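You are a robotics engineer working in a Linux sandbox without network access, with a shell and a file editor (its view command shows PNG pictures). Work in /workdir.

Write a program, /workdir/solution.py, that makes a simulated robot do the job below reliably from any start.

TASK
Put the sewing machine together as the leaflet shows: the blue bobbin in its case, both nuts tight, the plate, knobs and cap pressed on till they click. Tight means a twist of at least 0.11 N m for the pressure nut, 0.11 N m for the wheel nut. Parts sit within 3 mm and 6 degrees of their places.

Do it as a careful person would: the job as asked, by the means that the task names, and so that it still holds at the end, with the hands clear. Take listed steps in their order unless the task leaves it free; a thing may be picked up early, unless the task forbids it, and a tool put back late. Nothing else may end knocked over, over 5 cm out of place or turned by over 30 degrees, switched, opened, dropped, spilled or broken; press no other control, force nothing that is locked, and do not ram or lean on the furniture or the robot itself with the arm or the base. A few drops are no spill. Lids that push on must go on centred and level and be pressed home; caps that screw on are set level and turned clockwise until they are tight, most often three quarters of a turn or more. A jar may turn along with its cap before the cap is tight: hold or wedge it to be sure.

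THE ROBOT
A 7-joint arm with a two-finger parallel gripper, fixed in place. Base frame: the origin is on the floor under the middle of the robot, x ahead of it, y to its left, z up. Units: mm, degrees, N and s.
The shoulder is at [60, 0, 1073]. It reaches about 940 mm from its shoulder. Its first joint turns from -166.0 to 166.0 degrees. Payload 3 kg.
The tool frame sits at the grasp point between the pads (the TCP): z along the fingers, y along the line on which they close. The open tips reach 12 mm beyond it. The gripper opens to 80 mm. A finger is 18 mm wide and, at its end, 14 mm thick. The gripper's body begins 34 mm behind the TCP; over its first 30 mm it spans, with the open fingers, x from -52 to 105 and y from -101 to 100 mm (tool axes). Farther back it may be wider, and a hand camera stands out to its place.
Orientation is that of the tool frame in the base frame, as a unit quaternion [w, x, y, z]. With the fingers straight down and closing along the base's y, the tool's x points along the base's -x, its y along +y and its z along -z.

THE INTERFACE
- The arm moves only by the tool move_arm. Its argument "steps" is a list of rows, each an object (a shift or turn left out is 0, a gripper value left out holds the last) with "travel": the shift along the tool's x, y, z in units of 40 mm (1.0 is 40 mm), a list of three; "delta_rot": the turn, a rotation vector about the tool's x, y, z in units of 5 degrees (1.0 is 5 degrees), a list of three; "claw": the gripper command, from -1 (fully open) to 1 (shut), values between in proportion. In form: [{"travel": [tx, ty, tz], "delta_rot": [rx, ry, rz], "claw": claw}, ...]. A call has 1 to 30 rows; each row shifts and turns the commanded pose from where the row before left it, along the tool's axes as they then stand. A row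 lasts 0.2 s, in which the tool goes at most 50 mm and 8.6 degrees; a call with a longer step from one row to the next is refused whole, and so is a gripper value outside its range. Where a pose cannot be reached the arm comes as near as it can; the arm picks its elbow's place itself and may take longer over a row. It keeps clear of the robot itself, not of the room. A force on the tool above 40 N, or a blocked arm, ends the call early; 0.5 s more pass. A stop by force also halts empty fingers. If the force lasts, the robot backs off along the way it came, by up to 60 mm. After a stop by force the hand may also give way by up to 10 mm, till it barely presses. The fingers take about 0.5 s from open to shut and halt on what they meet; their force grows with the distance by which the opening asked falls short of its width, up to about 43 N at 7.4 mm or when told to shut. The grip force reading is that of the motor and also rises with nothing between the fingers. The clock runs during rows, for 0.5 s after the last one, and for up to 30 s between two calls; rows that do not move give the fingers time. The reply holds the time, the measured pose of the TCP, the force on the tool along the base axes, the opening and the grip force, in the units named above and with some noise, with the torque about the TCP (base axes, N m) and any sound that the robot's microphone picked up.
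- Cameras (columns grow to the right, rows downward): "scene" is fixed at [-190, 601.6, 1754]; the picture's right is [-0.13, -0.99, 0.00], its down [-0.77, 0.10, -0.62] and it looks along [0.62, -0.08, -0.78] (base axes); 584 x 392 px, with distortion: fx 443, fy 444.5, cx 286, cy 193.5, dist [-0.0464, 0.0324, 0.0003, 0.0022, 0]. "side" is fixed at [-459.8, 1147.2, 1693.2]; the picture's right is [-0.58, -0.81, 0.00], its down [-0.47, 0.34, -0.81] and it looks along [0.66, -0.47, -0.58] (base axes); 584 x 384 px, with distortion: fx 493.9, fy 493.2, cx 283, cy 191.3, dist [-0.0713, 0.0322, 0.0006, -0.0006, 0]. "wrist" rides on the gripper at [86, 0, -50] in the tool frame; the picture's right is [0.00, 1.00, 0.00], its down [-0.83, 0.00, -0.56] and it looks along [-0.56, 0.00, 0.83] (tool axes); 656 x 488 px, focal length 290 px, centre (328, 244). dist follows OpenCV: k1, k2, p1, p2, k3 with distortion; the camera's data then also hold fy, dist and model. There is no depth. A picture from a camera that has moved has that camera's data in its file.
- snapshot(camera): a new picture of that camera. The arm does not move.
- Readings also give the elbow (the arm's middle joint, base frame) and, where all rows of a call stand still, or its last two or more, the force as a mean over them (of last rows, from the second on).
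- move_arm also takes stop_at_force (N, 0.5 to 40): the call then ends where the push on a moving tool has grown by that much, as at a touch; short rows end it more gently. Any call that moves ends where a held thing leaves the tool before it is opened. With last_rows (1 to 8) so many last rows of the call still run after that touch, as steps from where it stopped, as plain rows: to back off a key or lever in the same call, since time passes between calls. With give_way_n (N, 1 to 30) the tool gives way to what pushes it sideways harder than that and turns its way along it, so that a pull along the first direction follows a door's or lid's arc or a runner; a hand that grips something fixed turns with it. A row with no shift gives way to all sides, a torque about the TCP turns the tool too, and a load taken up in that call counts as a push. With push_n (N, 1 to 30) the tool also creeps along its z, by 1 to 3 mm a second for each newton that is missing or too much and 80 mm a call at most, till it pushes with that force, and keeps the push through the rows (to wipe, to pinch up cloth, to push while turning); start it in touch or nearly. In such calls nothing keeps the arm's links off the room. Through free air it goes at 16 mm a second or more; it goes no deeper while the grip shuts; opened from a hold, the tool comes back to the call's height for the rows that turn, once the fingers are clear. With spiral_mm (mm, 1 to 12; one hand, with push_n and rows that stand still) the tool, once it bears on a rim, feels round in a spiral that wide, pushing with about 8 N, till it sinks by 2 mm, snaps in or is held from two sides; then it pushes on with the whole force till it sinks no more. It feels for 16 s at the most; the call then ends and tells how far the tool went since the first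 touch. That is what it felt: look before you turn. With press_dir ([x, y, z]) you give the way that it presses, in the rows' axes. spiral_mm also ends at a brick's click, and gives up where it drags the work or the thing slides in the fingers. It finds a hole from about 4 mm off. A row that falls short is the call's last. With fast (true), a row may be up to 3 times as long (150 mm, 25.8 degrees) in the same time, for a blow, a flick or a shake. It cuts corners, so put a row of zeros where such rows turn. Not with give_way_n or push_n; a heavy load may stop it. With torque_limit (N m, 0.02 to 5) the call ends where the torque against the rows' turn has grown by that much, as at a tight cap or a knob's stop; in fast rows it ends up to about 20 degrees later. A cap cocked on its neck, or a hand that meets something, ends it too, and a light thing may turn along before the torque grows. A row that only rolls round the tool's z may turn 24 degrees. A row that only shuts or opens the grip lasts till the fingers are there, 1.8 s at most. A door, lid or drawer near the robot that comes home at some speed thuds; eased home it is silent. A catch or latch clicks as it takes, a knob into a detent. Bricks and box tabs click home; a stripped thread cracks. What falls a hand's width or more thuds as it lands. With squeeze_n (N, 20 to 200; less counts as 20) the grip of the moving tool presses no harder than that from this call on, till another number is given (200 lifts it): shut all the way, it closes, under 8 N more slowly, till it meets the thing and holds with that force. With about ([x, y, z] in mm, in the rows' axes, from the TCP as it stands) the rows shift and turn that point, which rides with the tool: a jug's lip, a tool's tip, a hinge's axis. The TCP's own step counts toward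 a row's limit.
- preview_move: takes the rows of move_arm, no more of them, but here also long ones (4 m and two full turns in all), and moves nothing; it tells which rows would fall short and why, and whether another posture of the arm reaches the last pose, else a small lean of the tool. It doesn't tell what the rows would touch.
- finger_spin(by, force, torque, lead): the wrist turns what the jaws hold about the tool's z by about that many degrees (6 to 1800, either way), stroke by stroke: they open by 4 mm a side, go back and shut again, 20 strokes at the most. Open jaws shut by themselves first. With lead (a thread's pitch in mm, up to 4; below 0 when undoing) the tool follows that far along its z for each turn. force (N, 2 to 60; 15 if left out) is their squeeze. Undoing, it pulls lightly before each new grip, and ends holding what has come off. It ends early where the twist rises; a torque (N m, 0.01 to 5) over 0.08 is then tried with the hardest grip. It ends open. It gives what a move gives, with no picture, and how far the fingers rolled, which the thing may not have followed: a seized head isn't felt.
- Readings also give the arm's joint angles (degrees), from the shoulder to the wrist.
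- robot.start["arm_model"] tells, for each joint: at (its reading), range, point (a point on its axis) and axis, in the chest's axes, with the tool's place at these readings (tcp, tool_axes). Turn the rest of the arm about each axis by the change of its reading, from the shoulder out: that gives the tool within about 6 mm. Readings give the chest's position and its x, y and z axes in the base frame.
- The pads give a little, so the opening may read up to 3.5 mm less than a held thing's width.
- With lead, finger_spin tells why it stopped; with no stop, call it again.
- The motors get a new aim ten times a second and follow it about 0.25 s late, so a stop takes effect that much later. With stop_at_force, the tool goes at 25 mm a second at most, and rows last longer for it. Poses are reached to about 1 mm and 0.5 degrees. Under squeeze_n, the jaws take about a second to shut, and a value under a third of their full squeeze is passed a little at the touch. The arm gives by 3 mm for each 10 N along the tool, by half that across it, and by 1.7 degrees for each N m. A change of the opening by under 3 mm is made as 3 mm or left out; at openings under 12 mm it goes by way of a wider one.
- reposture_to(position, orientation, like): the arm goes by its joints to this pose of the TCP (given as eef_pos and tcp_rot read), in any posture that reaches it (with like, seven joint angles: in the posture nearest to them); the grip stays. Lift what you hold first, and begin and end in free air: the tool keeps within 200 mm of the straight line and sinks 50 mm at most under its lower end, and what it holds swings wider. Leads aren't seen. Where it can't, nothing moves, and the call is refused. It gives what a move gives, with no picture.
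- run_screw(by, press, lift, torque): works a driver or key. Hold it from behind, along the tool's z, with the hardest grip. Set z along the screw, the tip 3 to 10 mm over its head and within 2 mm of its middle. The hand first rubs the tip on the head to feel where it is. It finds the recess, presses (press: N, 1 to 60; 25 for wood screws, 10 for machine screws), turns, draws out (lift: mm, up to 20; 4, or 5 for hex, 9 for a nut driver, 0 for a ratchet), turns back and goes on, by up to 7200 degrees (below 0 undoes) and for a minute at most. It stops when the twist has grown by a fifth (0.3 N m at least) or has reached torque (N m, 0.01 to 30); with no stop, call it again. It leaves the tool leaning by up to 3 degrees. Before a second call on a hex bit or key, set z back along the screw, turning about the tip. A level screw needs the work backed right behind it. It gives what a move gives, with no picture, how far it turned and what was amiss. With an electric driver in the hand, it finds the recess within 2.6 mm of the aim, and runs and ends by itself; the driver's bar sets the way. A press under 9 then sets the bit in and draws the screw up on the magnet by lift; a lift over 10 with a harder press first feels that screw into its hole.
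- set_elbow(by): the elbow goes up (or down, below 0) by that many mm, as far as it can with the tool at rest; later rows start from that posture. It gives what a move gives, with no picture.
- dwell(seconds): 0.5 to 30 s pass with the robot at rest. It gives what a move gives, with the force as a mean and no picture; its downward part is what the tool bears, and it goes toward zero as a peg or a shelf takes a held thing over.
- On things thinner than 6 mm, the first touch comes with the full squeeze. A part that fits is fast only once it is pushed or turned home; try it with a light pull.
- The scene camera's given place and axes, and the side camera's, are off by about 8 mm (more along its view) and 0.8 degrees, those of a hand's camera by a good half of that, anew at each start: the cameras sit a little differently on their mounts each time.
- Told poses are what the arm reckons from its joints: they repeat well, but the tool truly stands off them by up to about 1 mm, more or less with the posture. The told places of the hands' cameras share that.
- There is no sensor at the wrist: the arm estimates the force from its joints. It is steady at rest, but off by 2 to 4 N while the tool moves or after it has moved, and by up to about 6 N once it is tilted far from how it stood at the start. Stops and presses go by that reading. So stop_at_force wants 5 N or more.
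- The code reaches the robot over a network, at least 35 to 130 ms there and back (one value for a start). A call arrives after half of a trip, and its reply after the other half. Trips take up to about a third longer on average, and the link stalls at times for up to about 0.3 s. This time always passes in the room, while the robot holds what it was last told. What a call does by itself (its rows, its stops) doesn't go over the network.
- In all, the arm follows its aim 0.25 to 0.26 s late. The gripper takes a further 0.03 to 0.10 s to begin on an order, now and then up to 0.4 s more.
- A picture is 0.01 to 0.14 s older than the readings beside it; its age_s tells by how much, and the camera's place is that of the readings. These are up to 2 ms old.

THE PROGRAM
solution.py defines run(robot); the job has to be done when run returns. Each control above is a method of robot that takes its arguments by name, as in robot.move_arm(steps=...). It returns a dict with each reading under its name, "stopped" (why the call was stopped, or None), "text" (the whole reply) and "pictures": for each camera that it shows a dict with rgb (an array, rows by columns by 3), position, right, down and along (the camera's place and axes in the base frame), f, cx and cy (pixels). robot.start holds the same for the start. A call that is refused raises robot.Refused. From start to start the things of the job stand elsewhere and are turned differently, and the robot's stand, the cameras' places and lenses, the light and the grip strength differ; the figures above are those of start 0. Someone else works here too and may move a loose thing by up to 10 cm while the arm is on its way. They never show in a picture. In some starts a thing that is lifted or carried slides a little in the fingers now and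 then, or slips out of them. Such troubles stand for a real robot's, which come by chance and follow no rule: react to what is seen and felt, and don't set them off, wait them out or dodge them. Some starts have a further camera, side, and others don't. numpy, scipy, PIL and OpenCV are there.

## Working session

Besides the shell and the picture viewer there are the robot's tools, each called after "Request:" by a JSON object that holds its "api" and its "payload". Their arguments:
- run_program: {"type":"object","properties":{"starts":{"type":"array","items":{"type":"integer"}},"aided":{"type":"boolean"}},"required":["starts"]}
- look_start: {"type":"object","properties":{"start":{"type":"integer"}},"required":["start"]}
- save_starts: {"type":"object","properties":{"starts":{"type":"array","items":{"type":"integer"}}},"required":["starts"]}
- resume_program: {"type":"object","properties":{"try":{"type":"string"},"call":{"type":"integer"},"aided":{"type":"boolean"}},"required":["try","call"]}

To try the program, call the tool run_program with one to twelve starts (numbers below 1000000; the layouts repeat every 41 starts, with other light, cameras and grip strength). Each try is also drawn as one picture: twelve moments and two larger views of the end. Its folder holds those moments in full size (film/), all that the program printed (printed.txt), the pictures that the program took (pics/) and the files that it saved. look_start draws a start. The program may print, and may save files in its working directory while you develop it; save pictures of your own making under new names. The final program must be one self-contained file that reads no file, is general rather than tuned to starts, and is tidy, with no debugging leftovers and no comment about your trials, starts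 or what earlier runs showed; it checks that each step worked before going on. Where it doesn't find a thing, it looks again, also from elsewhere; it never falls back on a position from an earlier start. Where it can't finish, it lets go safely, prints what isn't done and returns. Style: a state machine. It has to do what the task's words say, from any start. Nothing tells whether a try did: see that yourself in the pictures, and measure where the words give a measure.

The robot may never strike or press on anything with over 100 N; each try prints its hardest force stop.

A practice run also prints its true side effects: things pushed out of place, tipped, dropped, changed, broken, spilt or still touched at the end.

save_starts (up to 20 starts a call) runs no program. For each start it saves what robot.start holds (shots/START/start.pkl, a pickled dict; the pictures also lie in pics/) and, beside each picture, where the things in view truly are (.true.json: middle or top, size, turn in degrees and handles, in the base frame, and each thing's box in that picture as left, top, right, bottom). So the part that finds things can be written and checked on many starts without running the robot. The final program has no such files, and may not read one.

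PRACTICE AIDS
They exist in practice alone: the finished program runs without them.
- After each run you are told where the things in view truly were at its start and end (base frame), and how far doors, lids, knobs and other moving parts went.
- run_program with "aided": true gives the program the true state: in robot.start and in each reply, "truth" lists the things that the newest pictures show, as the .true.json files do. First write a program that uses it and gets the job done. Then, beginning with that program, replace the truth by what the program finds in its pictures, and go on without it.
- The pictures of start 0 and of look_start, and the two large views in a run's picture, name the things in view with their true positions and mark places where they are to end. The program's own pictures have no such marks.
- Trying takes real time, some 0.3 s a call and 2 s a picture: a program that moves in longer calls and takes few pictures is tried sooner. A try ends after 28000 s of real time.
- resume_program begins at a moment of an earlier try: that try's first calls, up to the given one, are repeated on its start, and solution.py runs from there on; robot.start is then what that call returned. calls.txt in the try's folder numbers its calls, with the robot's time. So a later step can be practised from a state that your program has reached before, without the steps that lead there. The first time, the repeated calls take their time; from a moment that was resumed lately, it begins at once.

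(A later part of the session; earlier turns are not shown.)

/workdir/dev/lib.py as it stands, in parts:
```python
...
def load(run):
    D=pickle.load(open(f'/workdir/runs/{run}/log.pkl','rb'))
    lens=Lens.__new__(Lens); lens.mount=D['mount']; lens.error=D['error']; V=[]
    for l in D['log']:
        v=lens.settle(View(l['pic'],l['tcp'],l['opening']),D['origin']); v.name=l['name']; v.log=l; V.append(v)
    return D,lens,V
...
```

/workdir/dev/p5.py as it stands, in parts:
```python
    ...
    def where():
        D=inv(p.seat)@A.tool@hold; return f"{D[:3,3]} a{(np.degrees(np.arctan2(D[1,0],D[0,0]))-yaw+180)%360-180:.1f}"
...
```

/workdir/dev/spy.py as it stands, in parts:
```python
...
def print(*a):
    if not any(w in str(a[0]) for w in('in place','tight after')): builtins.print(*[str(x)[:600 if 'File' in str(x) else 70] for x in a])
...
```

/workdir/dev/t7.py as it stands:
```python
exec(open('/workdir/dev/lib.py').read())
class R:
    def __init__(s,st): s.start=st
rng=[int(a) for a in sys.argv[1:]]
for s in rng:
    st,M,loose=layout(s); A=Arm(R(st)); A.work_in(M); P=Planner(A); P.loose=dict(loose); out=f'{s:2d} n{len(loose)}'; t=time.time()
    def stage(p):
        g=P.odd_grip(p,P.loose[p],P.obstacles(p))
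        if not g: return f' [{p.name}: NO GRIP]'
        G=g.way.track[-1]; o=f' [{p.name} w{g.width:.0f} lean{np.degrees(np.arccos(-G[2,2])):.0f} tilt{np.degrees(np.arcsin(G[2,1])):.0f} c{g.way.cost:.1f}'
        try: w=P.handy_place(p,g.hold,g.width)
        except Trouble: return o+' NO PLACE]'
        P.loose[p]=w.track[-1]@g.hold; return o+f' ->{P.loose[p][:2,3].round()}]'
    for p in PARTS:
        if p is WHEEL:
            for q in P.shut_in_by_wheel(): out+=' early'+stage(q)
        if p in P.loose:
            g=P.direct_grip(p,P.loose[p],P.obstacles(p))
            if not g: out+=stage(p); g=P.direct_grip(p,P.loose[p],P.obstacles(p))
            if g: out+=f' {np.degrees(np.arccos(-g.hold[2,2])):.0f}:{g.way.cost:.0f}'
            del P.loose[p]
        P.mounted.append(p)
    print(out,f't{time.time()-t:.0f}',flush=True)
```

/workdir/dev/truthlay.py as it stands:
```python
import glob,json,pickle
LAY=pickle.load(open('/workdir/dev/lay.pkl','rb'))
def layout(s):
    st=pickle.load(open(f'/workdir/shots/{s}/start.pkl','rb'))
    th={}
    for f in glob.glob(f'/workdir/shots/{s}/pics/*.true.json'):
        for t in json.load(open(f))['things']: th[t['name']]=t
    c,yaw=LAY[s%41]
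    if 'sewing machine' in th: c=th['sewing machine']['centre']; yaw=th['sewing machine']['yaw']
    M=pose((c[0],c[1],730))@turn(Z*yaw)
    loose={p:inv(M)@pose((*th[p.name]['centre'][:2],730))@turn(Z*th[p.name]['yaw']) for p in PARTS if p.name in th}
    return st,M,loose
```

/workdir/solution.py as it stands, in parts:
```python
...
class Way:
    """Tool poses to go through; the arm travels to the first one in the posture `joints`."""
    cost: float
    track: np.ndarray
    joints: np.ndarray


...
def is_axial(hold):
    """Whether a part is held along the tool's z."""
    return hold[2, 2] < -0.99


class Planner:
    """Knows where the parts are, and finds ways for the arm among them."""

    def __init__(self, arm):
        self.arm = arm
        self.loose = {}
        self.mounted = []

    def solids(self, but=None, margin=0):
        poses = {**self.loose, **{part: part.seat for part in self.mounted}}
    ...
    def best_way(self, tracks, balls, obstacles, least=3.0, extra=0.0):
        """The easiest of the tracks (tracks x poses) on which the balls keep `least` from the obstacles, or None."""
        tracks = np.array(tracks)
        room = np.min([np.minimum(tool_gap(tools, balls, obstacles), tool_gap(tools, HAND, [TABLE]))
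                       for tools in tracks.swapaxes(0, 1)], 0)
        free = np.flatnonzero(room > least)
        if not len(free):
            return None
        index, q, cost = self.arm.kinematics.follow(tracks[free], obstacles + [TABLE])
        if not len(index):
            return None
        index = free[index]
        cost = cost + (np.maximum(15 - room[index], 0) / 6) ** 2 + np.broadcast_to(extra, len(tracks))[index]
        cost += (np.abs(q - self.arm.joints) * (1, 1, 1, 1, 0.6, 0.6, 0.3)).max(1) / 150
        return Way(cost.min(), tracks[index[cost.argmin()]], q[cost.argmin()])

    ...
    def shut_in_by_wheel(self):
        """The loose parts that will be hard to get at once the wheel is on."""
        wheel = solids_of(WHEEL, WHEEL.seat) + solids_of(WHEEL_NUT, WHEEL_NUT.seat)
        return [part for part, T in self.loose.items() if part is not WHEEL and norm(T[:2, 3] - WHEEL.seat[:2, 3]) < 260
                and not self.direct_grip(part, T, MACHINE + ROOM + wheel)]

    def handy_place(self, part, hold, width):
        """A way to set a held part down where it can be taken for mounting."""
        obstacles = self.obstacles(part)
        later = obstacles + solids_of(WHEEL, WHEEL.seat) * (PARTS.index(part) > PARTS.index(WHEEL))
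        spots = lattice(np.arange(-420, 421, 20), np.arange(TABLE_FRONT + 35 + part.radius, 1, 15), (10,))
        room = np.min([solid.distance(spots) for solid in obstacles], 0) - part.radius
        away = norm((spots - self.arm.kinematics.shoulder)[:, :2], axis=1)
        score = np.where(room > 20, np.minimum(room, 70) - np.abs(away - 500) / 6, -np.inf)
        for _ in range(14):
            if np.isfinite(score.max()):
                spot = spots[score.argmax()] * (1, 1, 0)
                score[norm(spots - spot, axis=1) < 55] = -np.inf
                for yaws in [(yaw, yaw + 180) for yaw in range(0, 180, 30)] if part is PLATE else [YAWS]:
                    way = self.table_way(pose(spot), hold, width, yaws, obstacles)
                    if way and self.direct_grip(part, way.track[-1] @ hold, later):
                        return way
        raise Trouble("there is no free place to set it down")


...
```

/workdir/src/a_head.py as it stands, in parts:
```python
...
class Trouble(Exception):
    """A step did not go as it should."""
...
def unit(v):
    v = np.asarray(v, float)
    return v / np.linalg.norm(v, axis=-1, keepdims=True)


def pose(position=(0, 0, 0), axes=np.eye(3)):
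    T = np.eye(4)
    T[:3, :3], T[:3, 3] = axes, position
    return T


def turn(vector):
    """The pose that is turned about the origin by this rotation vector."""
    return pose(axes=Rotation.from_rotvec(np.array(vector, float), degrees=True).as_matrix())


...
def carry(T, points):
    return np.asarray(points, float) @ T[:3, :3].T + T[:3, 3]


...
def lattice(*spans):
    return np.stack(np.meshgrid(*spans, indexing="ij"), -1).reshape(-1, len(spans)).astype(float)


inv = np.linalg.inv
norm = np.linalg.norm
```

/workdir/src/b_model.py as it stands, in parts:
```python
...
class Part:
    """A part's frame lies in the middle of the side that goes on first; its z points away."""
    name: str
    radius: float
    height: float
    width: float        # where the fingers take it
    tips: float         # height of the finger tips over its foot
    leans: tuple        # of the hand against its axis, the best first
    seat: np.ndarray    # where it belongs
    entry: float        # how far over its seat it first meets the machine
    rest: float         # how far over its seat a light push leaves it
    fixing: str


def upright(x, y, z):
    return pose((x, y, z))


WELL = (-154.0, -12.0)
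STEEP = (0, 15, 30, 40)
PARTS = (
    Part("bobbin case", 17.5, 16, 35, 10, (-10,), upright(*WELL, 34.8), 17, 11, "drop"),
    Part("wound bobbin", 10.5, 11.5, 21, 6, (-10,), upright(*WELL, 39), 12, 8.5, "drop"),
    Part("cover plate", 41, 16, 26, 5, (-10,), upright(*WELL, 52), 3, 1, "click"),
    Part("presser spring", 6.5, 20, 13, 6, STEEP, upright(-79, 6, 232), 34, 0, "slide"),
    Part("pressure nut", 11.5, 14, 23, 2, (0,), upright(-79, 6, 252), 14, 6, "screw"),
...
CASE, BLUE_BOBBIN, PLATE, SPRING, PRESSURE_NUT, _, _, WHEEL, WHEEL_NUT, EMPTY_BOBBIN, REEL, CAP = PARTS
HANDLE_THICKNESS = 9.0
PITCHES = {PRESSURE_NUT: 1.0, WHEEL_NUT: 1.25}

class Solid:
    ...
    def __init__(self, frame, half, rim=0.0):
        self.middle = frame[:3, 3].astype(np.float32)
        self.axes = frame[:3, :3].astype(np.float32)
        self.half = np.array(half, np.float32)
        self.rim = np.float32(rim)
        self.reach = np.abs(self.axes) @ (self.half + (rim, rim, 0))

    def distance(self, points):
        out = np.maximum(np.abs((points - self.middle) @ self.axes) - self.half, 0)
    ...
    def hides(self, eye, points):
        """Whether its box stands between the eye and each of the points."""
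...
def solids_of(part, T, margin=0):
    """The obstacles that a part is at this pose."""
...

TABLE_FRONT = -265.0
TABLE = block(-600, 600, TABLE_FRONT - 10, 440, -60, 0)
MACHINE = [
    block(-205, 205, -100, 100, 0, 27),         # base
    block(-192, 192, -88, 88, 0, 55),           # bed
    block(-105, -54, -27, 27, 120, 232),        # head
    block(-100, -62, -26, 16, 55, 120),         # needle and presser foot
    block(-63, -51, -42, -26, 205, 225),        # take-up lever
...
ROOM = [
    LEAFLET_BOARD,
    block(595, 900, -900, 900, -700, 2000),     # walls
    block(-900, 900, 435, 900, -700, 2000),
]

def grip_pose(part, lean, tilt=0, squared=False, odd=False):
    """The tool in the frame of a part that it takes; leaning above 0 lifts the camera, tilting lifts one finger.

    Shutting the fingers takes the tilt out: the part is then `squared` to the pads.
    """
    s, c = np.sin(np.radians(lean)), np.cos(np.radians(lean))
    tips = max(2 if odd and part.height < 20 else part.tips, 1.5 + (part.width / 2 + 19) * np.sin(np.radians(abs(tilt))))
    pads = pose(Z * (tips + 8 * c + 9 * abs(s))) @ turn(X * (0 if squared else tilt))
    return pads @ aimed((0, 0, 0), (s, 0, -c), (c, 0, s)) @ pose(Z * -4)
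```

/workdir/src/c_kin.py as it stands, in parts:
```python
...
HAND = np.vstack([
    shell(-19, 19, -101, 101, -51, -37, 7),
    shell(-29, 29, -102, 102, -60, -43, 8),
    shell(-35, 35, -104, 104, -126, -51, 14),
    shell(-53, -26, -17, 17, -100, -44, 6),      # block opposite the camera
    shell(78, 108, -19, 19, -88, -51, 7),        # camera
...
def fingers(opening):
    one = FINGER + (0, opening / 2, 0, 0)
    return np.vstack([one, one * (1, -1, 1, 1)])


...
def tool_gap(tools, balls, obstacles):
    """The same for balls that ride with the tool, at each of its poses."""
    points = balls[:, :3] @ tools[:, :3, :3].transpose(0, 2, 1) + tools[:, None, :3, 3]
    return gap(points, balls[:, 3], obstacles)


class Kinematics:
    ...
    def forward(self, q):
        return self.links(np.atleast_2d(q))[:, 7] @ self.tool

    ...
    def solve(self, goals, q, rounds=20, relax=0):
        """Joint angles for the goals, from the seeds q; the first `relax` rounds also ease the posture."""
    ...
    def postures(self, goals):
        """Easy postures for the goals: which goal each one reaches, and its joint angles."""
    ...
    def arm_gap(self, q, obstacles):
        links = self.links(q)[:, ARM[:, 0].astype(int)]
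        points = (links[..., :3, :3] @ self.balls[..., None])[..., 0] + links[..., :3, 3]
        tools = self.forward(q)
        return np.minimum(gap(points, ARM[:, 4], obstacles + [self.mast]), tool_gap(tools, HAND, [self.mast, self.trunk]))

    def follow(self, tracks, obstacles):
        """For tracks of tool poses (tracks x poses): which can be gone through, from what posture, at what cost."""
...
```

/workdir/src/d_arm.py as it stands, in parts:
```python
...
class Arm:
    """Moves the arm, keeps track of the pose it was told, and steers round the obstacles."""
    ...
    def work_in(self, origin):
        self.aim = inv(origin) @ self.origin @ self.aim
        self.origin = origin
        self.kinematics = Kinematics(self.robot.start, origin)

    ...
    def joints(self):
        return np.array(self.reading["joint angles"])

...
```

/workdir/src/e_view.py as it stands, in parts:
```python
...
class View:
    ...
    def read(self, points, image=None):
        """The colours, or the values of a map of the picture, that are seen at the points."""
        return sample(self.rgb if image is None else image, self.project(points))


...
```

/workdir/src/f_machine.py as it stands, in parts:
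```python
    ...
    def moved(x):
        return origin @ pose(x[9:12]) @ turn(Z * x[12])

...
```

```bash
cd /workdir; python3 - <<'EOF'
import pickle
D=pickle.load(open('/workdir/runs/022_start40/log.pkl','rb'))
t0=0
for c in D['trace'][64:150]:
    t=c[6].get('time',t0)
    print(c[0],c[1],c[2][:8],c[3][:6],c[5],round(t-t0,1),end=' | '); t0=t
print()
D=pickle.load(open('/workdir/runs/022_start10/log.pkl','rb'))
for c in D['trace']:
    if c[3]=='finger_spin': print(c[0],c[6]['fingers rolled'],c[6]['strokes'],c[6]['stopped'],c[6]['eef_pos'][2],c[6]['ft_torque'])
EOF
```

```text
65 approach wound bo repost 0 107.1 | 66 approach wound bo repost 0 1.8 | 67 approach wound bo repost 0 1.7 | 68 approach wound bo repost 0 1.3 | 69 approach wound bo repost 0 1.4 | 70 approach wound bo move_a 1 0.9 | 71 approach wound bo move_a 1 0.8 | 72 approach wound bo snapsh 0 0.0 | 73 grasp wound bo move_a 3 1.4 | 74 grasp wound bo move_a 6 1.8 | 75 grasp wound bo move_a 1 0.7 | 76 grasp wound bo snapsh 0 0.0 | 77 grasp wound bo move_a 2 1.3 | 78 lift wound bo move_a 3 1.2 | 79 lift wound bo move_a 4 1.4 | 80 bring wound bo repost 0 1.2 | 81 bring wound bo repost 0 2.8 | 82 bring wound bo repost 0 1.0 | 83 insert wound bo move_a 1 0.8 | 84 insert wound bo snapsh 0 0.0 | 85 insert wound bo move_a 3 1.3 | 86 insert wound bo move_a 6 1.8 | 87 release wound bo move_a 1 0.9 | 88 release wound bo move_a 6 1.8 | 89 verify wound bo move_a 1 0.8 | 90 verify wound bo snapsh 0 0.0 | 91 verify wound bo move_a 1 1.1 | 92 verify wound bo repost 0 1.4 | 93 verify wound bo repost 0 1.8 | 94 verify wound bo repost 0 1.8 | 95 verify wound bo repost 0 1.8 | 96 verify wound bo repost 0 1.2 | 97 verify wound bo move_a 1 0.8 | 98 verify wound bo snapsh 0 0.0 | 99 approach cover pl repost 0 2.2 | 100 approach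 cover pl repost 0 1.8 | 101 approach cover pl repost 0 1.9 | 102 approach cover pl move_a 1 0.9 | 103 approach cover pl move_a 1 0.8 | 104 approach cover pl snapsh 0 0.0 | 105 grasp cover pl move_a 3 1.4 | 106 grasp cover pl move_a 5 1.6 | 107 grasp cover pl move_a 1 0.7 | 108 grasp cover pl snapsh 0 0.0 | 109 grasp cover pl move_a 2 1.3 | 110 lift cover pl move_a 3 1.2 | 111 lift cover pl move_a 5 1.6 | 112 bring cover pl repost 0 2.0 | 113 bring cover pl repost 0 2.0 | 114 bring cover pl repost 0 1.6 | 115 insert cover pl move_a 1 0.7 | 116 insert cover pl snapsh 0 0.0 | 117 insert cover pl move_a 3 1.3 | 118 insert cover pl move_a 8 2.4 | 119 insert cover pl move_a 3 1.4 | 120 press cover pl move_a 15 3.6 | 121 press cover pl move_a 7 1.9 | 122 release cover pl move_a 1 1.4 | 123 release cover pl move_a 5 1.6 | 124 verify cover pl move_a 1 0.8 | 125 verify cover pl snapsh 0 0.0 | 126 verify cover pl move_a 1 1.1 | 127 verify cover pl repost 0 1.7 | 128 verify cover pl repost 0 1.9 | 129 verify cover pl repost 0 2.0 | 130 verify cover pl repost 0 1.7 | 131 verify cover pl move_a 1 0.8 | 132 verify cover pl snapsh 0 0.0 | 133 approach presser  repost 0 2.4 | 134 approach presser  repost 0 1.8 | 135 approach presser  repost 0 1.9 | 136 approach presser  move_a 1 1.0 | 137 approach presser  move_a 1 0.7 | 138 approach presser  snapsh 0 0.0 | 139 grasp presser  move_a 3 1.3 | 140 grasp presser  move_a 5 1.6 | 141 grasp presser  move_a 1 1.0 | 142 grasp presser  snapsh 0 0.0 | 143 grasp presser  move_a 2 1.3 | 144 lift presser  move_a 3 1.2 | 145 lift presser  move_a 4 1.5 | 146 bring presser  repost 0 1.3 | 147 bring presser  repost 0 1.7 | 148 bring presser  repost 0 1.2 | 149 insert presser  move_a 1 0.8 | 150 insert presser  snapsh 0 0.0 | 
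209 540.0 4 None 1001.3 [-0.26, -0.21, 0.05]
211 540.0 4 None 1000.3 [-0.19, -0.24, 0.07]
213 540.0 4 None 997.5 [-0.12, -0.09, 0.09]
215 540.0 4 None 996.8 [-0.15, -0.09, 0.06]
217 12.0 2 the twist at the wrist rose to the torque asked for 996.4 [-0.3, -0.27, 0.06]
219 18.0 2 the twist at the wrist rose to the torque asked for 996.3 [-0.03, -0.25, -0.04]
221 22.0 2 the twist at the wrist rose to the torque asked for 996.5 [-0.2, -0.24, 0.01]
223 22.0 2 the twist at the wrist rose to the torque asked for 996.4 [0.02, -0.21, 0.06]
225 22.0 2 the twist at the wrist rose to the torque asked for 996.2 [-0.26, -0.09, -0.01]
227 264.0 4 the twist at the wrist rose to the torque asked for 996.3 [-0.01, -0.1, 0.01]
229 264.0 4 the twist at the wrist rose to the torque asked for 996.9 [-0.27, -0.15, 0.2]
231 292.0 4 the twist at the wrist rose to the torque asked for 996.1 [-0.02, -0.25, -0.08]
```

```bash
cd /workdir; (python3 dev/t7.py $(seq 0 20) > /tmp/t7a.txt &  python3 dev/t7.py $(seq 21 40) > /tmp/t7b.txt; wait); cat /tmp/t7a.txt /tmp/t7b.txt | cut -c1-260
```

```text
 0 n12 10:0 10:0 [cover plate w26 lean30 tilt0 c0.7 ->[ -80. -189.]] 10:1 0:0 0:1 30:1 15:0 30:1 40:1 0:1 0:0 30:1 t6
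 1 n12 10:0 10:1 10:0 0:0 0:0 15:0 30:0 30:0 30:0 0:0 0:0 40:1 t6
 2 n12 10:1 10:0 10:0 0:0 0:1 30:1 15:0 15:0 15:0 0:0 0:0 40:2 t5
 3 n12 10:0 [wound bobbin: NO GRIP] 10:1 0:0 0:4 0:0 0:0 15:1 0:0 0:0 0:0 15:0 t3
 4 n12 10:0 10:1 10:0 0:0 0:0 0:0 30:0 early [wheel nut: NO GRIP] 30:1 [wheel nut: NO GRIP] 0:0 0:0 30:1 t8
 5 n12 [bobbin case w35 lean30 tilt0 c0.8 ->[ 140. -212.]] 10:0 10:0 10:1 0:1 0:2 30:1 15:1 40:2 30:1 15:1 0:0 40:1 t7
 6 n12 10:0 10:0 10:3 30:1 0:0 30:1 15:0 30:1 0:0 0:0 0:0 0:0 t4
 7 n12 10:0 10:0 [cover plate w9 lean0 tilt0 c0.3 ->[-320. -189.]] 10:1 0:1 0:0 0:0 30:1 40:1 40:1 0:0 0:0 0:0 t5
 8 n12 10:0 10:0 10:0 0:0 0:0 0:0 30:0 30:0 30:1 0:1 0:0 30:1 t4
 9 n12 10:0 10:0 10:0 0:0 0:0 30:0 15:0 [hand wheel w34 lean46 tilt-8 c5.5 ->[-300. -178.]] 15:0 15:0 30:2 0:0 0:0 t7
10 n12 10:0 10:0 10:1 15:1 0:0 15:0 30:1 40:3 40:1 0:1 0:0 0:0 t5
11 n12 10:0 10:0 10:0 15:2 0:1 15:0 15:0 15:0 0:1 0:2 0:0 0:0 t4
12 n12 10:0 10:3 10:1 0:1 0:0 30:0 15:0 0:1 0:0 0:1 0:0 15:1 t4
13 n12 10:1 10:0 10:0 0:0 0:1 40:0 30:0 0:1 15:1 0:1 0:0 0:1 t5
14 n12 10:0 10:0 10:0 0:0 0:0 0:0 30:0 40:1 40:1 0:0 0:0 0:0 t5
15 n12 10:1 10:0 10:0 0:1 0:0 30:1 15:0 30:1 40:1 0:0 0:0 0:2 t5
16 n12 10:0 10:0 10:0 0:0 0:0 0:0 30:1 30:1 30:1 0:0 0:0 0:0 t4
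17 n12 10:0 [wound bobbin: NO GRIP] 10:0 15:1 0:1 30:1 15:0 15:0 15:0 15:1 30:1 0:0 t5
18 n12 10:0 10:0 10:1 0:0 0:1 15:0 15:0 30:0 30:0 0:0 0:0 0:0 t5
19 n12 10:1 10:1 10:1 15:1 0:0 15:0 15:0 40:1 30:1 0:0 0:0 0:0 t6
20 n12 10:0 10:0 10:3 0:2 0:0 30:1 15:1 0:0 0:0 0:1 0:0 0:0 t3
21 n12 10:1 10:0 10:1 30:4 0:0 0:0 0:0 15:1 0:0 15:1 0:0 0:0 t3
22 n12 10:0 10:0 10:1 0:0 0:0 30:1 15:0 15:1 15:0 15:1 0:0 0:0 t4
23 n12 10:0 [wound bobbin w21 lean30 tilt0 c0.7 ->[ -40. -220.]] 10:0 10:1 0:1 0:0 0:0 0:0 30:1 0:0 0:0 0:1 0:0 t3
24 n12 10:0 10:1 10:0 30:0 0:2 30:0 30:0 0:0 0:0 0:0 15:0 15:1 t4
25 n12 10:1 10:1 10:0 0:0 0:0 15:0 30:1 30:1 30:1 0:1 0:0 0:0 t4
26 n12 10:0 10:1 10:4 0:0 0:0 30:0 15:0 15:0 0:0 0:0 0:0 0:0 t3
27 n12 10:0 10:0 [cover plate w26 lean15 tilt0 c2.4 ->[-280. -189.]] 10:0 0:0 [pressure nut w23 lean15 tilt0 c2.3 ->[-180. -204.]] 0:0 40:0 30:1 15:1 0:0 0:1 0:0 0:0 t5
28 n12 10:0 10:0 10:1 0:1 0:0 30:0 15:1 0:0 0:0 0:1 0:0 30:1 t3
29 n12 10:1 10:0 10:1 0:0 0:0 30:0 15:1 15:1 0:0 0:0 15:1 0:0 t5
30 n12 10:0 10:0 10:0 15:0 0:4 0:1 15:0 30:1 30:0 0:0 0:0 0:1 t6
31 n12 10:0 10:0 [cover plate w9 lean15 tilt0 c0.6 ->[-340. -174.]] 10:0 0:1 0:2 30:1 30:1 15:1 15:1 0:1 0:0 0:1 t4
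32 n12 10:0 10:0 10:4 0:1 0:0 15:0 30:1 30:1 30:1 0:0 0:0 0:0 t5
33 n12 10:0 10:1 10:0 0:0 0:0 0:0 30:0 15:1 15:0 0:0 0:0 0:0 t4
34 n12 10:0 10:0 10:0 0:1 0:2 15:1 30:1 40:2 30:1 0:1 0:1 0:0 t6
35 n12 10:0 10:0 10:0 0:0 0:0 15:0 15:0 0:0 0:1 0:1 0:0 0:1 t3
36 n12 10:0 10:0 10:0 0:1 0:0 30:1 15:0 15:0 15:0 0:0 0:1 0:0 t5
37 n12 10:0 10:0 10:0 0:0 0:4 15:0 30:1 40:1 40:1 0:0 0:0 0:0 t5
38 n12 10:0 10:0 10:1 0:1 0:1 15:0 15:1 0:1 0:0 0:0 0:0 15:1 t4
39 n12 10:0 10:0 10:3 0:0 0:2 0:2 0:0 0:0 0:0 0:0 0:1 0:2 t3
40 n12 10:0 10:1 10:0 0:1 0:0 30:0 15:0 early [reel cap w26 lean45 tilt0 c0.7 ->[ -20. -187.]] 15:0 15:0 15:1 0:0 0:0 t6
```

```bash
cd /workdir; cp -r src src_v1; python3 - <<'EOF'
import re
def sub(f,a,b,n=1):
    s=open(f).read(); assert a in s,(f,a); open(f,'w').write(s.replace(a,b,n))
f='src/b_model.py'
sub(f,'''    fixing: str


def upright''','''    fixing: str

    @property
    def middle(self):
        return Z * self.height / 2


def upright''')
sub(f,'''HANDLE_THICKNESS = 9.0
''','''REVERSIBLE = (BLUE_BOBBIN, SPRING, EMPTY_BOBBIN, REEL)
HANDLE_THICKNESS = 9.0
''')
sub(f,'''TABLE_FRONT = -265.0
''','''TABLE_FRONT = -265.0
BED_HEIGHT = 55.0
''')
s=open(f).read()
s+='''

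def resting(part, slant):
    """The pose of a part that rests over the origin, turned about its y: by 90 on its side, by 180 upside down."""
    depth = np.abs(turn(Y * slant)[2, [0, 2]]) @ (part.radius, part.height / 2)
    return pose(Z * depth) @ turn(Y * slant) @ pose(-part.middle)


def slant_of(T):
    return 90 * round(np.degrees(np.arccos(np.clip(T[2, 2], -1, 1))) / 90)


def turning_grip(part, lean, slants):
    """The tool in the frame of a part, with the pads on much of its flank and the tips off the table at both slants."""
    axes = grip_pose(part, lean)[:3, :3]
    places = lattice(np.arange(-18, 18.1, 0.5), (0,), np.arange(-10, part.height + 20, 0.5))
    tips = places[:, None] + lattice((-9, 9), (0,), (12,)) @ axes.T
    free = np.all([carry(resting(part, slant), tips)[..., 2] > 1.5 for slant in slants], (0, 2))
    if part is WHEEL:
        free &= (tips[..., 2] > part.tips).all(1)
    flank = (np.linspace(0, 1, 24)[:, None] * Z * part.height - places[:, None]) @ axes
    cover = np.clip(np.minimum(9 - np.abs(flank[..., 0]), 10 - np.abs(flank[..., 2] - 2)), 0, 3).mean(1)
    cover -= norm(places + 3 * axes[:, 2] - part.middle, axis=1) / 100
    return pose(places[np.where(free, cover, -np.inf).argmax()], axes)
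'''
open(f,'w').write(s)
EOF
cat > dev/g1.py <<'EOF'
exec(open('/workdir/dev/lib.py').read())
for p in PARTS:
    o=f'{p.name:15s}'
    for lean,sw,sl in((-30,80,90),(50,-80,-90),(-45,90,90),(0,0,90),(-30,80,180),(50,-80,-180)):
        G=turning_grip(p,lean+sl,(sl,sl-sw))
        fl=carry(inv(G),np.linspace(0,1,101)[:,None]*Z*p.height); on=(abs(fl[:,0])<9)&(fl[:,2]<12)&(fl[:,2]>-8)
        z=np.linspace(0,p.height,101)[on]
        hg=[tool_gap((resting(p,a)@G)[None],HAND,[TABLE])[0] for a in(sl,sl-sw)]
        o+=f' | {z.min() if len(z) else 0:4.1f}-{z.max() if len(z) else 0:4.1f} h{hg[0]:3.0f},{hg[1]:3.0f}'
    print(o)
EOF
python3 dev/g1.py
```

```text
bobbin case     |  0.0-16.0 h 15,  6 |  0.0-16.0 h  9,  9 |  1.9-16.0 h -7, 13 |  0.0-16.0 h 58, 58 |  0.0-13.9 h  9,  9 |  0.0-13.8 h  7, 16
wound bobbin    |  0.0-11.5 h  9,  6 |  3.5-11.5 h  7,  9 |  5.6-11.5 h -7, 13 |  0.0-11.5 h 51, 51 |  0.0- 7.0 h  9,  6 |  0.0- 9.4 h  7,  9
cover plate     |  0.0-16.0 h 36,  7 |  0.0-16.0 h 33, 10 |  1.9-16.0 h  6, 13 |  0.0-16.0 h 60, 60 |  0.0-13.9 h  9, 32 |  0.0-13.8 h  7, 39
presser spring  |  7.0-18.0 h  9,  6 |  6.8-16.0 h  7,  9 | 10.2-19.6 h -7, 13 |  0.6-18.4 h 51, 51 |  0.0-13.2 h  9,  6 |  0.0-13.2 h  7,  9
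pressure nut    |  0.3-14.0 h  9,  6 |  2.7-14.0 h  7,  9 |  4.6-14.0 h -7, 13 |  0.0-14.0 h 52, 52 |  0.0-10.1 h  9,  6 |  0.0-11.8 h  7, 10
stitch knob     |  0.4-21.1 h 15,  6 |  0.0-22.0 h 10,  9 |  2.0-22.0 h -7, 13 |  2.6-20.5 h 59, 59 |  0.0-19.8 h  9, 11 |  0.0-19.6 h  7, 17
tension knob    |  0.4-20.0 h 12,  7 |  0.6-20.0 h  7,  9 |  2.2-20.0 h -7, 13 |  0.6-18.4 h 54, 54 |  0.0-17.6 h  9,  6 |  0.0-17.6 h  7, 12
hand wheel      | 18.0-36.0 h 50, 31 | 17.3-36.0 h 43, 33 | 17.3-36.0 h 17, 28 | 17.6-35.3 h 60, 60 |  5.4-28.4 h 13, 46 |  7.2-30.2 h 10, 50
wheel nut       |  0.0-17.0 h 14,  7 |  0.0-17.0 h  7,  9 |  1.9-17.0 h -7, 13 |  0.0-17.0 h 56, 56 |  0.0-14.8 h  9,  8 |  0.0-14.6 h  7, 14
empty bobbin    |  0.0-11.5 h  9,  6 |  3.5-11.5 h  7,  9 |  5.6-11.5 h -7, 13 |  0.0-11.5 h 51, 51 |  0.0- 7.0 h  9,  6 |  0.0- 9.4 h  7,  9
thread reel     | 11.4-32.1 h 11, 16 | 11.0-36.5 h  7, 20 |  9.7-34.3 h -7, 20 | 12.3-29.9 h 56, 56 |  9.2-31.7 h 18, 11 | 10.6-33.4 h 14, 15
reel cap        |  0.3-15.0 h 11,  7 |  1.3-15.0 h  7,  9 |  3.1-15.0 h -7, 13 |  0.0-15.0 h 53, 53 |  0.0-12.0 h  9,  6 |  0.0-12.8 h  7, 11
```

```bash
cd /workdir; cat > src/i_plan.py <<'EOF'


# ---------------------------------------------------------------- planning grips

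HOVER = 55.0        # over a grip on the table
STANDOFF = 40.0     # from where a part meets the machine
SLACK = 14.0        # by which the fingers open wider than a part
CAMERA = np.array([86.0, 0, -50])
STROKES = (45, 30, 20)  # to either side, of a leaning hand that turns a nut
YAWS = np.arange(0, 360, 15)
ODD_GRIPS = [(lean, tilt) for tilt in (0, 8, -8) for lean in (0, 15, 30, 45, 55)]
# The hand's lean as it takes a fallen part, and how far it swings before setting it down.
RIGHTING = ((-30, 80), (50, -80), (-22, 74), (42, -74))
SHIFTING = ((0, 0), (25, 0), (-20, 0), (45, 0))


@dataclass
class Way:
    """Tool poses to go through; the arm travels to the first one in the posture `joints`."""
    cost: float
    track: np.ndarray
    joints: np.ndarray


@dataclass
class Grip:
    way: Way
    hold: np.ndarray    # the part in the tool's frame
    width: float
    slant: float = None  # at which the part is to be set down, if it cannot be mounted from this grip


def is_axial(hold):
    """Whether a part is held along the tool's z."""
    return hold[2, 2] < -0.99


def on_its_axis(part, T):
    """Whether a part at T is on its post or over its seat."""
    local = inv(part.seat) @ T
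    return norm(local[:2, 3]) < 4 and local[2, 2] > 0.95


def pushing_poses(height):
    """Poses of the open hand in which a finger's face pushes along x, at the origin, on a thing of this height."""
    poses = []
    for lean, roll in lattice((0, 15, 30, 45, 55), YAWS):
        hand = turn(Y * (180 - lean)) @ turn(Z * roll)
        signs = np.where(hand[2, :2] > 0, -1, 1)
        box = lattice(np.linspace(-9, 9, 13), np.linspace(40, 54, 11), np.linspace(-8, 12, 15)) * (*signs, 1)
        points = carry(hand, box)
        floor = points[:, 2].min() - 2
        for axis, sign in enumerate((*signs, 1)):
            normal = hand[:3, axis] * sign
            face = points[(box[:, axis] * sign >= (box[:, axis] * sign).max()) & (points[:, 2] < floor + height)]
            if normal[2] > -0.65 and len(face):
                heading = turn(Z * -np.degrees(np.arctan2(normal[1], normal[0])))
                face = carry(heading, face)
                edge = face[face[:, 0] > face[:, 0].max() - 1.5]
                if np.ptp(edge[:, 1]) > 11:
                    poses.append(pose(-edge.mean(0) * (1, 1, 0) - Z * floor) @ heading @ hand)
    return poses


class Planner:
    """Knows where the parts are, and finds ways for the arm among them."""

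    def __init__(self, arm):
        self.arm = arm
        self.loose = {}
        self.mounted = []

    def solids(self, but=None, margin=0):
        poses = {**self.loose, **{part: part.seat for part in self.mounted}}
        return [solid for part, T in poses.items() if part is not but for solid in solids_of(part, T, margin)]

    def obstacles(self, but=None):
        return MACHINE + ROOM + self.solids(but)

    def best_way(self, tracks, balls, obstacles, least=3.0, extra=0.0):
        """The easiest of the tracks (tracks x poses) on which the balls keep `least` from the obstacles, or None."""
        tracks = np.array(tracks)
        room = np.min([np.minimum(tool_gap(tools, balls, obstacles), tool_gap(tools, HAND, [TABLE]))
                       for tools in tracks.swapaxes(0, 1)], 0)
        free = np.flatnonzero(room > least)
        if not len(free):
            return None
        index, q, cost = self.arm.kinematics.follow(tracks[free], obstacles + [TABLE])
        if not len(index):
            return None
        index = free[index]
        cost = cost + (np.maximum(15 - room[index], 0) / 6) ** 2 + np.broadcast_to(extra, len(tracks))[index]
        cost += (np.abs(q - self.arm.joints) * (1, 1, 1, 1, 0.6, 0.6, 0.3)).max(1) / 150
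        return Way(cost.min(), tracks[index[cost.argmin()]], q[cost.argmin()])

    def table_way(self, T, hold, width, yaws, obstacles):
        """Down to a part that rests at T, or is to rest there, with a view of it if that can be had."""
        tracks = np.array([[pose(Z * height) @ T @ turn(Z * yaw) @ inv(hold) for height in (HOVER, 25, 0)] for yaw in yaws])
        eyes = tracks[..., :3, :3] @ CAMERA + tracks[..., :3, 3]
        hidden = np.any([solid.hides(T[:3, 3] + Z * 6, eyes) for solid in obstacles], 0)
        balls = np.vstack([HAND, fingers(width + SLACK) - (0, 0, 2, 0)])
        return self.best_way(tracks, balls, obstacles, extra=hidden @ (2.0, 0, 1.0))

    def seat_way(self, part, hold):
        """Along a part's axis to its seat; best with no weight pulling it round between the pads."""
        stations = [(part.entry + STANDOFF, 0), (part.entry, 0), (part.rest if part.fixing == "drop" else 0, 0)]
        strokes = (0,)
        if part.fixing == "screw" and not is_axial(hold):
            strokes = STROKES
            stations += [(0, share) for share in (-0.5, -1, -0.5, 0, 0.5, 1)]
        yaws = (180,) if part in (CASE, BLUE_BOBBIN, PLATE) else YAWS
        tracks = np.array([[part.seat @ pose(Z * height) @ turn(Z * (yaw + share * stroke)) @ inv(hold)
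                            for height, share in stations] for stroke in strokes for yaw in yaws])
        pull = (tracks[:, 0] @ hold)[:, 2, 0] ** 2 * (12 if part is WHEEL else 0.5)
        return self.best_way(tracks, HAND, self.obstacles(part), extra=np.repeat(np.arange(len(strokes)) * 1.5, len(yaws)) + pull)

    def direct_grip(self, part, T, obstacles):
        """The best grip from which a part that stands at T can be mounted, or None."""
        best, least = None, np.inf
        for rank, lean in enumerate(part.leans):
            hold = inv(grip_pose(part, lean))
            mount = rank < least and self.seat_way(part, hold)
            way = mount and self.table_way(T, hold, part.width, (0, 180) if part is PLATE else YAWS, obstacles)
            if way and way.cost + mount.cost + rank < least:
                best, least = Grip(way, hold, part.width), way.cost + mount.cost + rank
        return best

    def odd_grip(self, part, T, obstacles):
        """A grip by which a part that stands at T can at least be taken to a handier place, or None."""
        yaws = (0, 180) if part is PLATE else YAWS
        takes = [(part.width, 0)] + [(HANDLE_THICKNESS, 90)] * (part is PLATE)
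        best, least = None, np.inf
        for rank, (lean, tilt) in enumerate(ODD_GRIPS):
            for width, offset in takes:
                grip = turn(Z * offset) @ grip_pose(part, lean, tilt, odd=True)
                deep = 1.5 + (width + 19) * np.sin(np.radians(abs(tilt))) < part.height - 3
                way = deep and rank / 2 < least and self.table_way(T, inv(grip), width, yaws, obstacles)
                if way and way.cost + rank / 2 < least:
                    squared = turn(Z * offset) @ grip_pose(part, lean, tilt, squared=True, odd=True)
                    best, least = Grip(way, inv(squared), width, slant=0), way.cost + rank / 2
        return best

    def fallen_grip(self, part, T, obstacles, moves):
        """A grip on a part that lies on its side or upside down, for one of the moves, or None."""
        if part in (PLATE, WHEEL) and slant_of(T) == 180:
            return None
        best, least = None, np.inf
        place = T @ inv(resting(part, slant_of(T)))
        for rank, (lean, swing) in enumerate(moves):
            for side in (np.sign(swing),) if swing else (1, -1):
                slant = side * slant_of(T)
                grip = turning_grip(part, slant + lean, (slant, slant - swing))
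                yaws = YAWS if abs(slant) == 180 else (90 - 90 * side,)
                way = self.table_way(place, inv(resting(part, slant) @ grip), part.width, yaws, obstacles)
                if way and way.cost + rank < least:
                    best, least = Grip(way, inv(grip), part.width, slant - swing), way.cost + rank
        return best

    def seat_grip(self, part, T):
        """A grip on a part that is on its post but not yet fast, or None."""
        height = (inv(part.seat) @ T)[2, 3]
        for lean in part.leans if part.fixing != "drop" or height > part.rest - 1 else ():
            hold = inv(grip_pose(part, lean))
            way = self.seat_way(part, hold)
            if way:
                way.track = np.array([pose(part.seat[:3, 2] * (height + more - part.entry)) @ way.track[1]
                                      for more in (part.entry + STANDOFF - height, 20, 0)])
                return Grip(way, hold, part.width)
        return None

    def best_grip(self, part, T, obstacles):
        """A grip that gets a part at T mounted, or a quarter turn nearer to upright."""
        return self.fallen_grip(part, T, obstacles, RIGHTING) if slant_of(T) else self.direct_grip(part, T, obstacles)

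    def any_grip(self, part, T, obstacles):
        """A grip by which a part at T can at least be moved."""
        return self.fallen_grip(part, T, obstacles, SHIFTING) if slant_of(T) else self.odd_grip(part, T, obstacles)

    def shut_in_by_wheel(self):
        """The loose parts that will be hard to get at once the wheel is on."""
        wheel = solids_of(WHEEL, WHEEL.seat) + solids_of(WHEEL_NUT, WHEEL_NUT.seat)
        return [part for part, T in self.loose.items() if part is not WHEEL and norm(T[:2, 3] - WHEEL.seat[:2, 3]) < 260
                and not self.best_grip(part, T, MACHINE + ROOM + wheel)]

    def handy_place(self, part, grip):
        """A way to set a held part down where it is easy to take, and the pose in which it will rest."""
        obstacles = self.obstacles(part)
        later = obstacles + solids_of(WHEEL, WHEEL.seat) * (PARTS.index(part) > PARTS.index(WHEEL))
        slant = grip.slant or 0
        hold, settled = grip.hold @ inv(resting(part, slant)), resting(part, abs(90 * round(slant / 90)))
        spots = lattice(np.arange(-420, 421, 20), np.arange(TABLE_FRONT + 45 + part.radius, 1, 15), (10,))
        room = np.min([solid.distance(spots) for solid in obstacles], 0) - part.radius
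        away = norm((spots - self.arm.kinematics.shoulder)[:, :2], axis=1)
        score = np.where(room > 20, np.minimum(room, 70) - np.abs(away - 520) / 6, -np.inf)
        turns = [YAWS]
        if part is PLATE or slant_of(settled) == 90:
            turns = [(yaw, yaw + 180) for yaw in (90, 60, 120, 30, 150, 0)]
        for _ in range(20):
            if np.isfinite(score.max()):
                spot = spots[score.argmax()] * (1, 1, 0)
                score[norm(spots - spot, axis=1) < 55] = -np.inf
                for yaws in turns:
                    way = self.table_way(pose(spot), hold, grip.width, yaws, obstacles)
                    if way:
                        T = way.track[-1] @ hold @ turn(Z * 180 * (slant < 0)) @ settled
                        if self.best_grip(part, T, later):
                            return way, T
        raise Trouble("there is no free place to set it down")

    def push_way(self, part, T):
        """A way for one finger to push a part that cannot be gripped to where it can, or None."""
        obstacles, middle = self.obstacles(part), carry(T, part.middle)
        floor = (T @ inv(resting(part, slant_of(T))))[2, 3]
        lying = slant_of(T) == 90
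        reach = np.hypot(part.radius, part.height / 2) if lying else part.radius
        hands = pushing_poses(min(2 * (middle[2] - floor), 16))
        balls = np.vstack([HAND, fingers(80) - (0, 0, 2, 0)])
        for distance in (40, 70, 100, 140):
            ways = []
            for heading in YAWS:
                frame = pose((*middle[:2], floor)) @ turn(Z * heading)
                shifts = np.linspace(10, distance, 8)[:, None] * frame[:3, 0]
                room = np.min([solid.distance(middle + shifts) for solid in obstacles if solid.top > floor + 1], 0)
                end = middle + shifts[-1]
                if (room > reach + np.linspace(-2, 5, 8)).all() and supports(end, floor, reach + 15):
                    stations = [(-8, HOVER), (-8, 0), (distance / 2, 0), (distance, 0), (distance - 8, 0), (distance - 8, HOVER)]
                    tracks = [[frame @ pose((along - reach, 0, up)) @ hand for along, up in stations] for hand in hands]
                    way = self.best_way(tracks, balls, obstacles)
                    ways += [(way, pose(shifts[-1]) @ T)] * bool(way)
            for way, there in sorted(ways, key=lambda option: option[0].cost):
                if self.any_grip(part, there, obstacles):
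                    return way
        return None
EOF
python3 - <<'EOF'
def sub(f,a,b,n=1):
    s=open(f).read(); assert a in s,(f,a); open(f,'w').write(s.replace(a,b,n))
f='/workdir/src/b_model.py'
sub(f,'''        self.reach = np.abs(self.axes) @ (self.half + (rim, rim, 0))
''','''        self.reach = np.abs(self.axes) @ (self.half + (rim, rim, 0))
        self.top = self.middle[2] + self.reach[2]
''')
sub(f,'''def grip_pose(''','''def supports(points, level, margin):
    """Whether the table, or at its level the machine's bed, lies under the points and `margin` round them."""
    half = (192, 88) if level > BED_HEIGHT / 2 else (570, -TABLE_FRONT)
    return (np.abs(points[..., :2]) < np.subtract(half, margin)).all(-1)


def grip_pose(''')
EOF
cat > dev/t7.py <<'EOF'
exec(open('/workdir/dev/lib.py').read())
class R:
    def __init__(s,st): s.start=st
rng=[int(a) for a in sys.argv[1:]]
for s in rng:
    st,M,loose=layout(s); A=Arm(R(st)); A.work_in(M); P=Planner(A); P.loose=dict(loose); out=f'{s:2d}'; t=time.time()
    def stage(p):
        g=P.any_grip(p,P.loose[p],P.obstacles(p)); o=''
        if not g:
            w=P.push_way(p,P.loose[p])
            if not w: return f' [{p.name}: NO GRIP]'
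            d=w.track[3][:3,3]-w.track[1][:3,3]; d-=unit(d)*8; G=w.track[1]
            P.loose[p]=pose(d)@P.loose[p]; o=f' [PUSH {d[:2].round()} z{G[:3,2]} y{G[:3,1]} c{w.cost:.1f}]'
            g=P.any_grip(p,P.loose[p],P.obstacles(p))
        G=g.way.track[-1]; o+=f' [{p.name} w{g.width:.0f} lean{np.degrees(np.arccos(-G[2,2])):.0f} tilt{np.degrees(np.arcsin(G[2,1])):.0f} c{g.way.cost:.1f}'
        try: w,T=P.handy_place(p,g)
        except Trouble: return o+' NO PLACE]'
        P.loose[p]=T; return o+f' ->{P.loose[p][:2,3].round()}]'
    for p in PARTS:
        if p is WHEEL:
            for q in P.shut_in_by_wheel(): out+=' early'+stage(q)
        if p in P.loose:
            g=P.direct_grip(p,P.loose[p],P.obstacles(p))
            if not g: out+=stage(p); g=P.direct_grip(p,P.loose[p],P.obstacles(p))
            if g:
                out+=f' {np.degrees(np.arccos(-g.hold[2,2])):.0f}:{g.way.cost:.0f}'
                if p is WHEEL: w=P.seat_way(p,g.hold); out+=f'(g{(w.track[0]@g.hold)[2,0]:.1f} c{w.cost:.0f})'
            del P.loose[p]
        P.mounted.append(p)
    print(out,f't{time.time()-t:.0f}',flush=True)
EOF
python3 dev/t7.py 3 17 4 9
```

```text
 3 10:0 [wound bobbin: NO GRIP] 10:1 0:0 0:5 0:0 0:0 30:1(g0.5 c4) 0:0 0:0 0:0 15:0 t17
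17 10:0 [PUSH [-35. -20.] z[ 0.22  0.45 -0.87] y[0.78 0.45 0.43] c9.5] [wound bobbin w21 lean46 tilt-8 c2.8 ->[ 420. -210.]] 10:0 10:0 15:1 0:1 30:1 15:0 15:0(g-0.3 c4) 0:0 15:1 30:1 0:0 t11
 4 10:0 10:1 10:0 0:0 0:0 0:0 30:0 early [wheel nut: NO GRIP] 30:1(g-0.5 c4) [wheel nut: NO GRIP] 0:0 0:0 30:1 t41
 9 10:0 10:0 10:0 0:0 0:0 30:0 15:0 [hand wheel w34 lean46 tilt-8 c5.5 ->[-320. -168.]] 15:0(g-0.3 c3) 15:0 30:2 0:0 0:0 t8
```

```bash
cd /workdir; cat > dev/d5.py <<'EOF'
exec(open('/workdir/dev/lib.py').read())
class R:
    def __init__(s,st): s.start=st
hands=pushing_poses(11.5); print(len(hands),len(pushing_poses(16)))
for s,p in((3,BLUE_BOBBIN),(4,WHEEL_NUT)):
    st,M,loose=layout(s); A=Arm(R(st)); A.work_in(M); P=Planner(A); P.loose=dict(loose); obs=P.obstacles(p); T=loose[p]
    print({q.name:loose[q][:2,3].round() for q in loose if norm(loose[q][:2,3]-T[:2,3])<200})
    hands=pushing_poses(min(p.height,16)); balls = np.vstack([HAND, fingers(80) - (0, 0, 2, 0)])
    for h in YAWS:
        fr=pose(T[:3,3])@turn(Z*h)
        tr=np.array([[fr@pose((a-p.radius,0,u))@H for a,u in((-8,55),(-8,0),(20,0),(40,0))] for H in hands])
        room=np.min([np.minimum(tool_gap(t,balls,obs),tool_gap(t,HAND,[TABLE])) for t in tr.swapaxes(0,1)],0)
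        free=room>3; i,q=A.kinematics.postures(tr[free,1]) if free.any() else ([],[])
        print(h,free.sum(),len(set(i)),A.kinematics.arm_gap(q,obs+[TABLE]).max().round() if len(i) else '',end=' | ')
    print()
st,M,loose=layout(3); A=Arm(R(st)); A.work_in(M); P=Planner(A); P.mounted=list(PARTS[:7]); p=WHEEL
for lean in (0,15,30,45):
    hold=inv(grip_pose(p,lean)); o=''
    for yaw in (60,75,90,105,120,240,255,270,285,300):
        tr=[[p.seat@pose(Z*h)@turn(Z*yaw)@inv(hold) for h in(87,47,0)]]
        w=P.best_way(tr,HAND,P.obstacles(p)); o+=f' {yaw}:'+(f'{w.cost:.1f}' if w else '-')
        if w and yaw in(90,270): o+=str(w.joints.round())
    print(lean,o)
EOF
python3 dev/d5.py
```

```text
232 232
{'wound bobbin': array([-257.,   43.]), 'cover plate': array([-334., -111.]), 'pressure nut': array([-243.,  -30.])}
0 19 0  | 15 8 0  | 30 10 0  | 45 24 0  | 60 57 0  | 75 81 0  | 90 56 0  | 105 45 0  | 120 12 0  | 135 17 0  | 150 26 0  | 165 58 0  | 180 61 0  | 195 31 1 46.0 | 210 17 0  | 225 25 0  | 240 31 0  | 255 28 0  | 270 37 0  | 285 33 0  | 300 16 0  | 315 9 0  | 330 16 0  | 345 22 0  | 
{'wheel nut': array([178., 150.])}
0 76 17 -27.0 | 15 47 3 -39.0 | 30 14 0  | 45 31 1 -31.0 | 60 39 2 -30.0 | 75 46 4 -37.0 | 90 58 0  | 105 28 0  | 120 29 1 -40.0 | 135 37 3 -42.0 | 150 52 4 -42.0 | 165 66 3 -51.0 | 180 83 4 -47.0 | 195 71 0  | 210 52 0  | 225 21 0  | 240 21 0  | 255 34 0  | 270 42 0  | 285 37 0  | 300 48 0  | 315 68 0  | 330 76 4 -33.0 | 345 63 5 -41.0 | 
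0  60:0.9 75:0.9 90:0.9[ 14.  63.  11.  64.  66. 106. -38.] 105:0.9 120:0.9 240:1.0 255:1.9 270:4.6[ -13.   81.   61.   67.   22.   87. -203.] 285:- 300:2.9
15  60:- 75:- 90:- 105:- 120:4.4 240:1.2 255:3.8 270:9.3[  67.   87.  -74.   89.  158.  138. -204.] 285:- 300:1.7
30  60:- 75:- 90:- 105:- 120:- 240:1.9 255:5.1 270:- 285:3.4 300:1.1
45  60:- 75:- 90:- 105:- 120:- 240:1.9 255:5.4 270:- 285:2.0 300:1.0
```

```bash
cd /workdir; cat > dev/d6.py <<'EOF'
exec(open('/workdir/dev/d1.py').read().split('for s,name in')[0])
st,M,loose=layout(4); A=Arm(R(st)); A.work_in(M); P=Planner(A); P.loose=dict(loose); K=A.kinematics
p=WHEEL_NUT; T=loose[p]; obs=MACHINE+ROOM
def ev(q,B):
    tl=K.forward(q)
    ag=K.arm_gap(q,obs+[TABLE]); hg=np.minimum(tool_gap(tl,B,obs),tool_gap(tl,HAND,[TABLE]))
    return ag,hg
N=5000
for op,ang,zc in ((80,180,3),(80,180,11),(80,135,11),(80,225,11),(80,0,3),(0,180,11),(80,270,8)):
  B=np.vstack([HAND,fingers(op)])
  C=np.column_stack([rng.uniform(0,360,N),rng.uniform(0,70,N),rng.uniform(0,360,N)])
  q=np.array([25,70,0,50,0,60,0])+rng.uniform(-1,1,(N,7))*(25,10,100,10,140,30,160)
  for it in range(10):
    G=[]
    for b,lean,roll in C:
        Rm=turn(Z*b)@turn(Y*(180-lean))@turn(Z*roll)
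        c=carry(Rm,lattice((-9,9),(-op/2-14,op/2+14),(12,))); c=c[c[:,2].argmin()]
        a=np.radians(ang)
        G.append(pose(T[:3,3]+(22*np.cos(a),22*np.sin(a),zc))@pose(-c)@Rm)
    G=np.array(G); q,ok=K.solve(G,q,rounds=25); ag,hg=ev(q,B)
    sc=np.where(ok,np.minimum(ag,hg+5),-99)
    o=np.argsort(-sc)[:100]
    if it==9:
        k=o[0]; print(op,ang,zc,C[k].round(),ag[k].round(1),hg[k].round(1),q[k].round(),'x',G[k][:3,0],'y',G[k][:3,1],'z',G[k][:3,2])
    pick=rng.choice(o,900); s=0.85**it
    C=np.vstack([C[o],C[pick]+rng.normal(0,s,(900,3))*(6,5,8)]); q=np.vstack([q[o],q[pick]+rng.normal(0,s,(900,7))*(3,3,20,3,20,3,5)])
EOF
time python3 dev/d6.py
```

```text
80 180 3 [160.  61.  45.] -1.8 -7.3 [ 32.  94. -55.  29. 117.  96. -71.] x [ 0.07 -0.78 -0.62] y [-0.56 -0.54  0.62] z [-0.83  0.3  -0.48]
80 180 11 [158.  64. 228.] 1.8 -6.0 [ 22.  85. -12.  34.  77.  86. 109.] x [0.  0.8 0.6] y [ 0.55  0.51 -0.67] z [-0.84  0.33 -0.43]
80 135 11 [154.  66. 224.] 0.3 -6.0 [ 16.  87.   7.  31.  61.  78. 109.] x [0.04 0.75 0.66] y [ 0.57  0.53 -0.63] z [-0.82  0.4  -0.41]
80 225 11 [154.  62.  84.] 1.0 -4.8 [  8.  90.  38.  30.  24.  72. -23.] x [-0.39 -0.91 -0.1 ] y [-0.47  0.11  0.88] z [-0.79  0.39 -0.47]
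80 0 3 [156.  54. 220.] 8.6 3.8 [ 28.  91. -44.  28.  99.  88. 105.] x [-0.16  0.77  0.62] y [ 0.65  0.55 -0.52] z [-0.74  0.32 -0.59]
0 180 11 [149.  64.  30.] -7.6 -13.2 [ 25.  89. -24.  32.  93.  80. -86.] x [ 0.07 -0.63 -0.77] y [-0.63 -0.63  0.45] z [-0.77  0.46 -0.44]
80 270 8 [164.  57.  55.] 7.4 1.1 [  6.  91.  43.  28.  11.  81. -54.] x [ 0.07 -0.88 -0.47] y [-0.59 -0.42  0.69] z [-0.8   0.24 -0.55]
real	0m33.821s
user	0m33.093s
sys	0m0.695s
```

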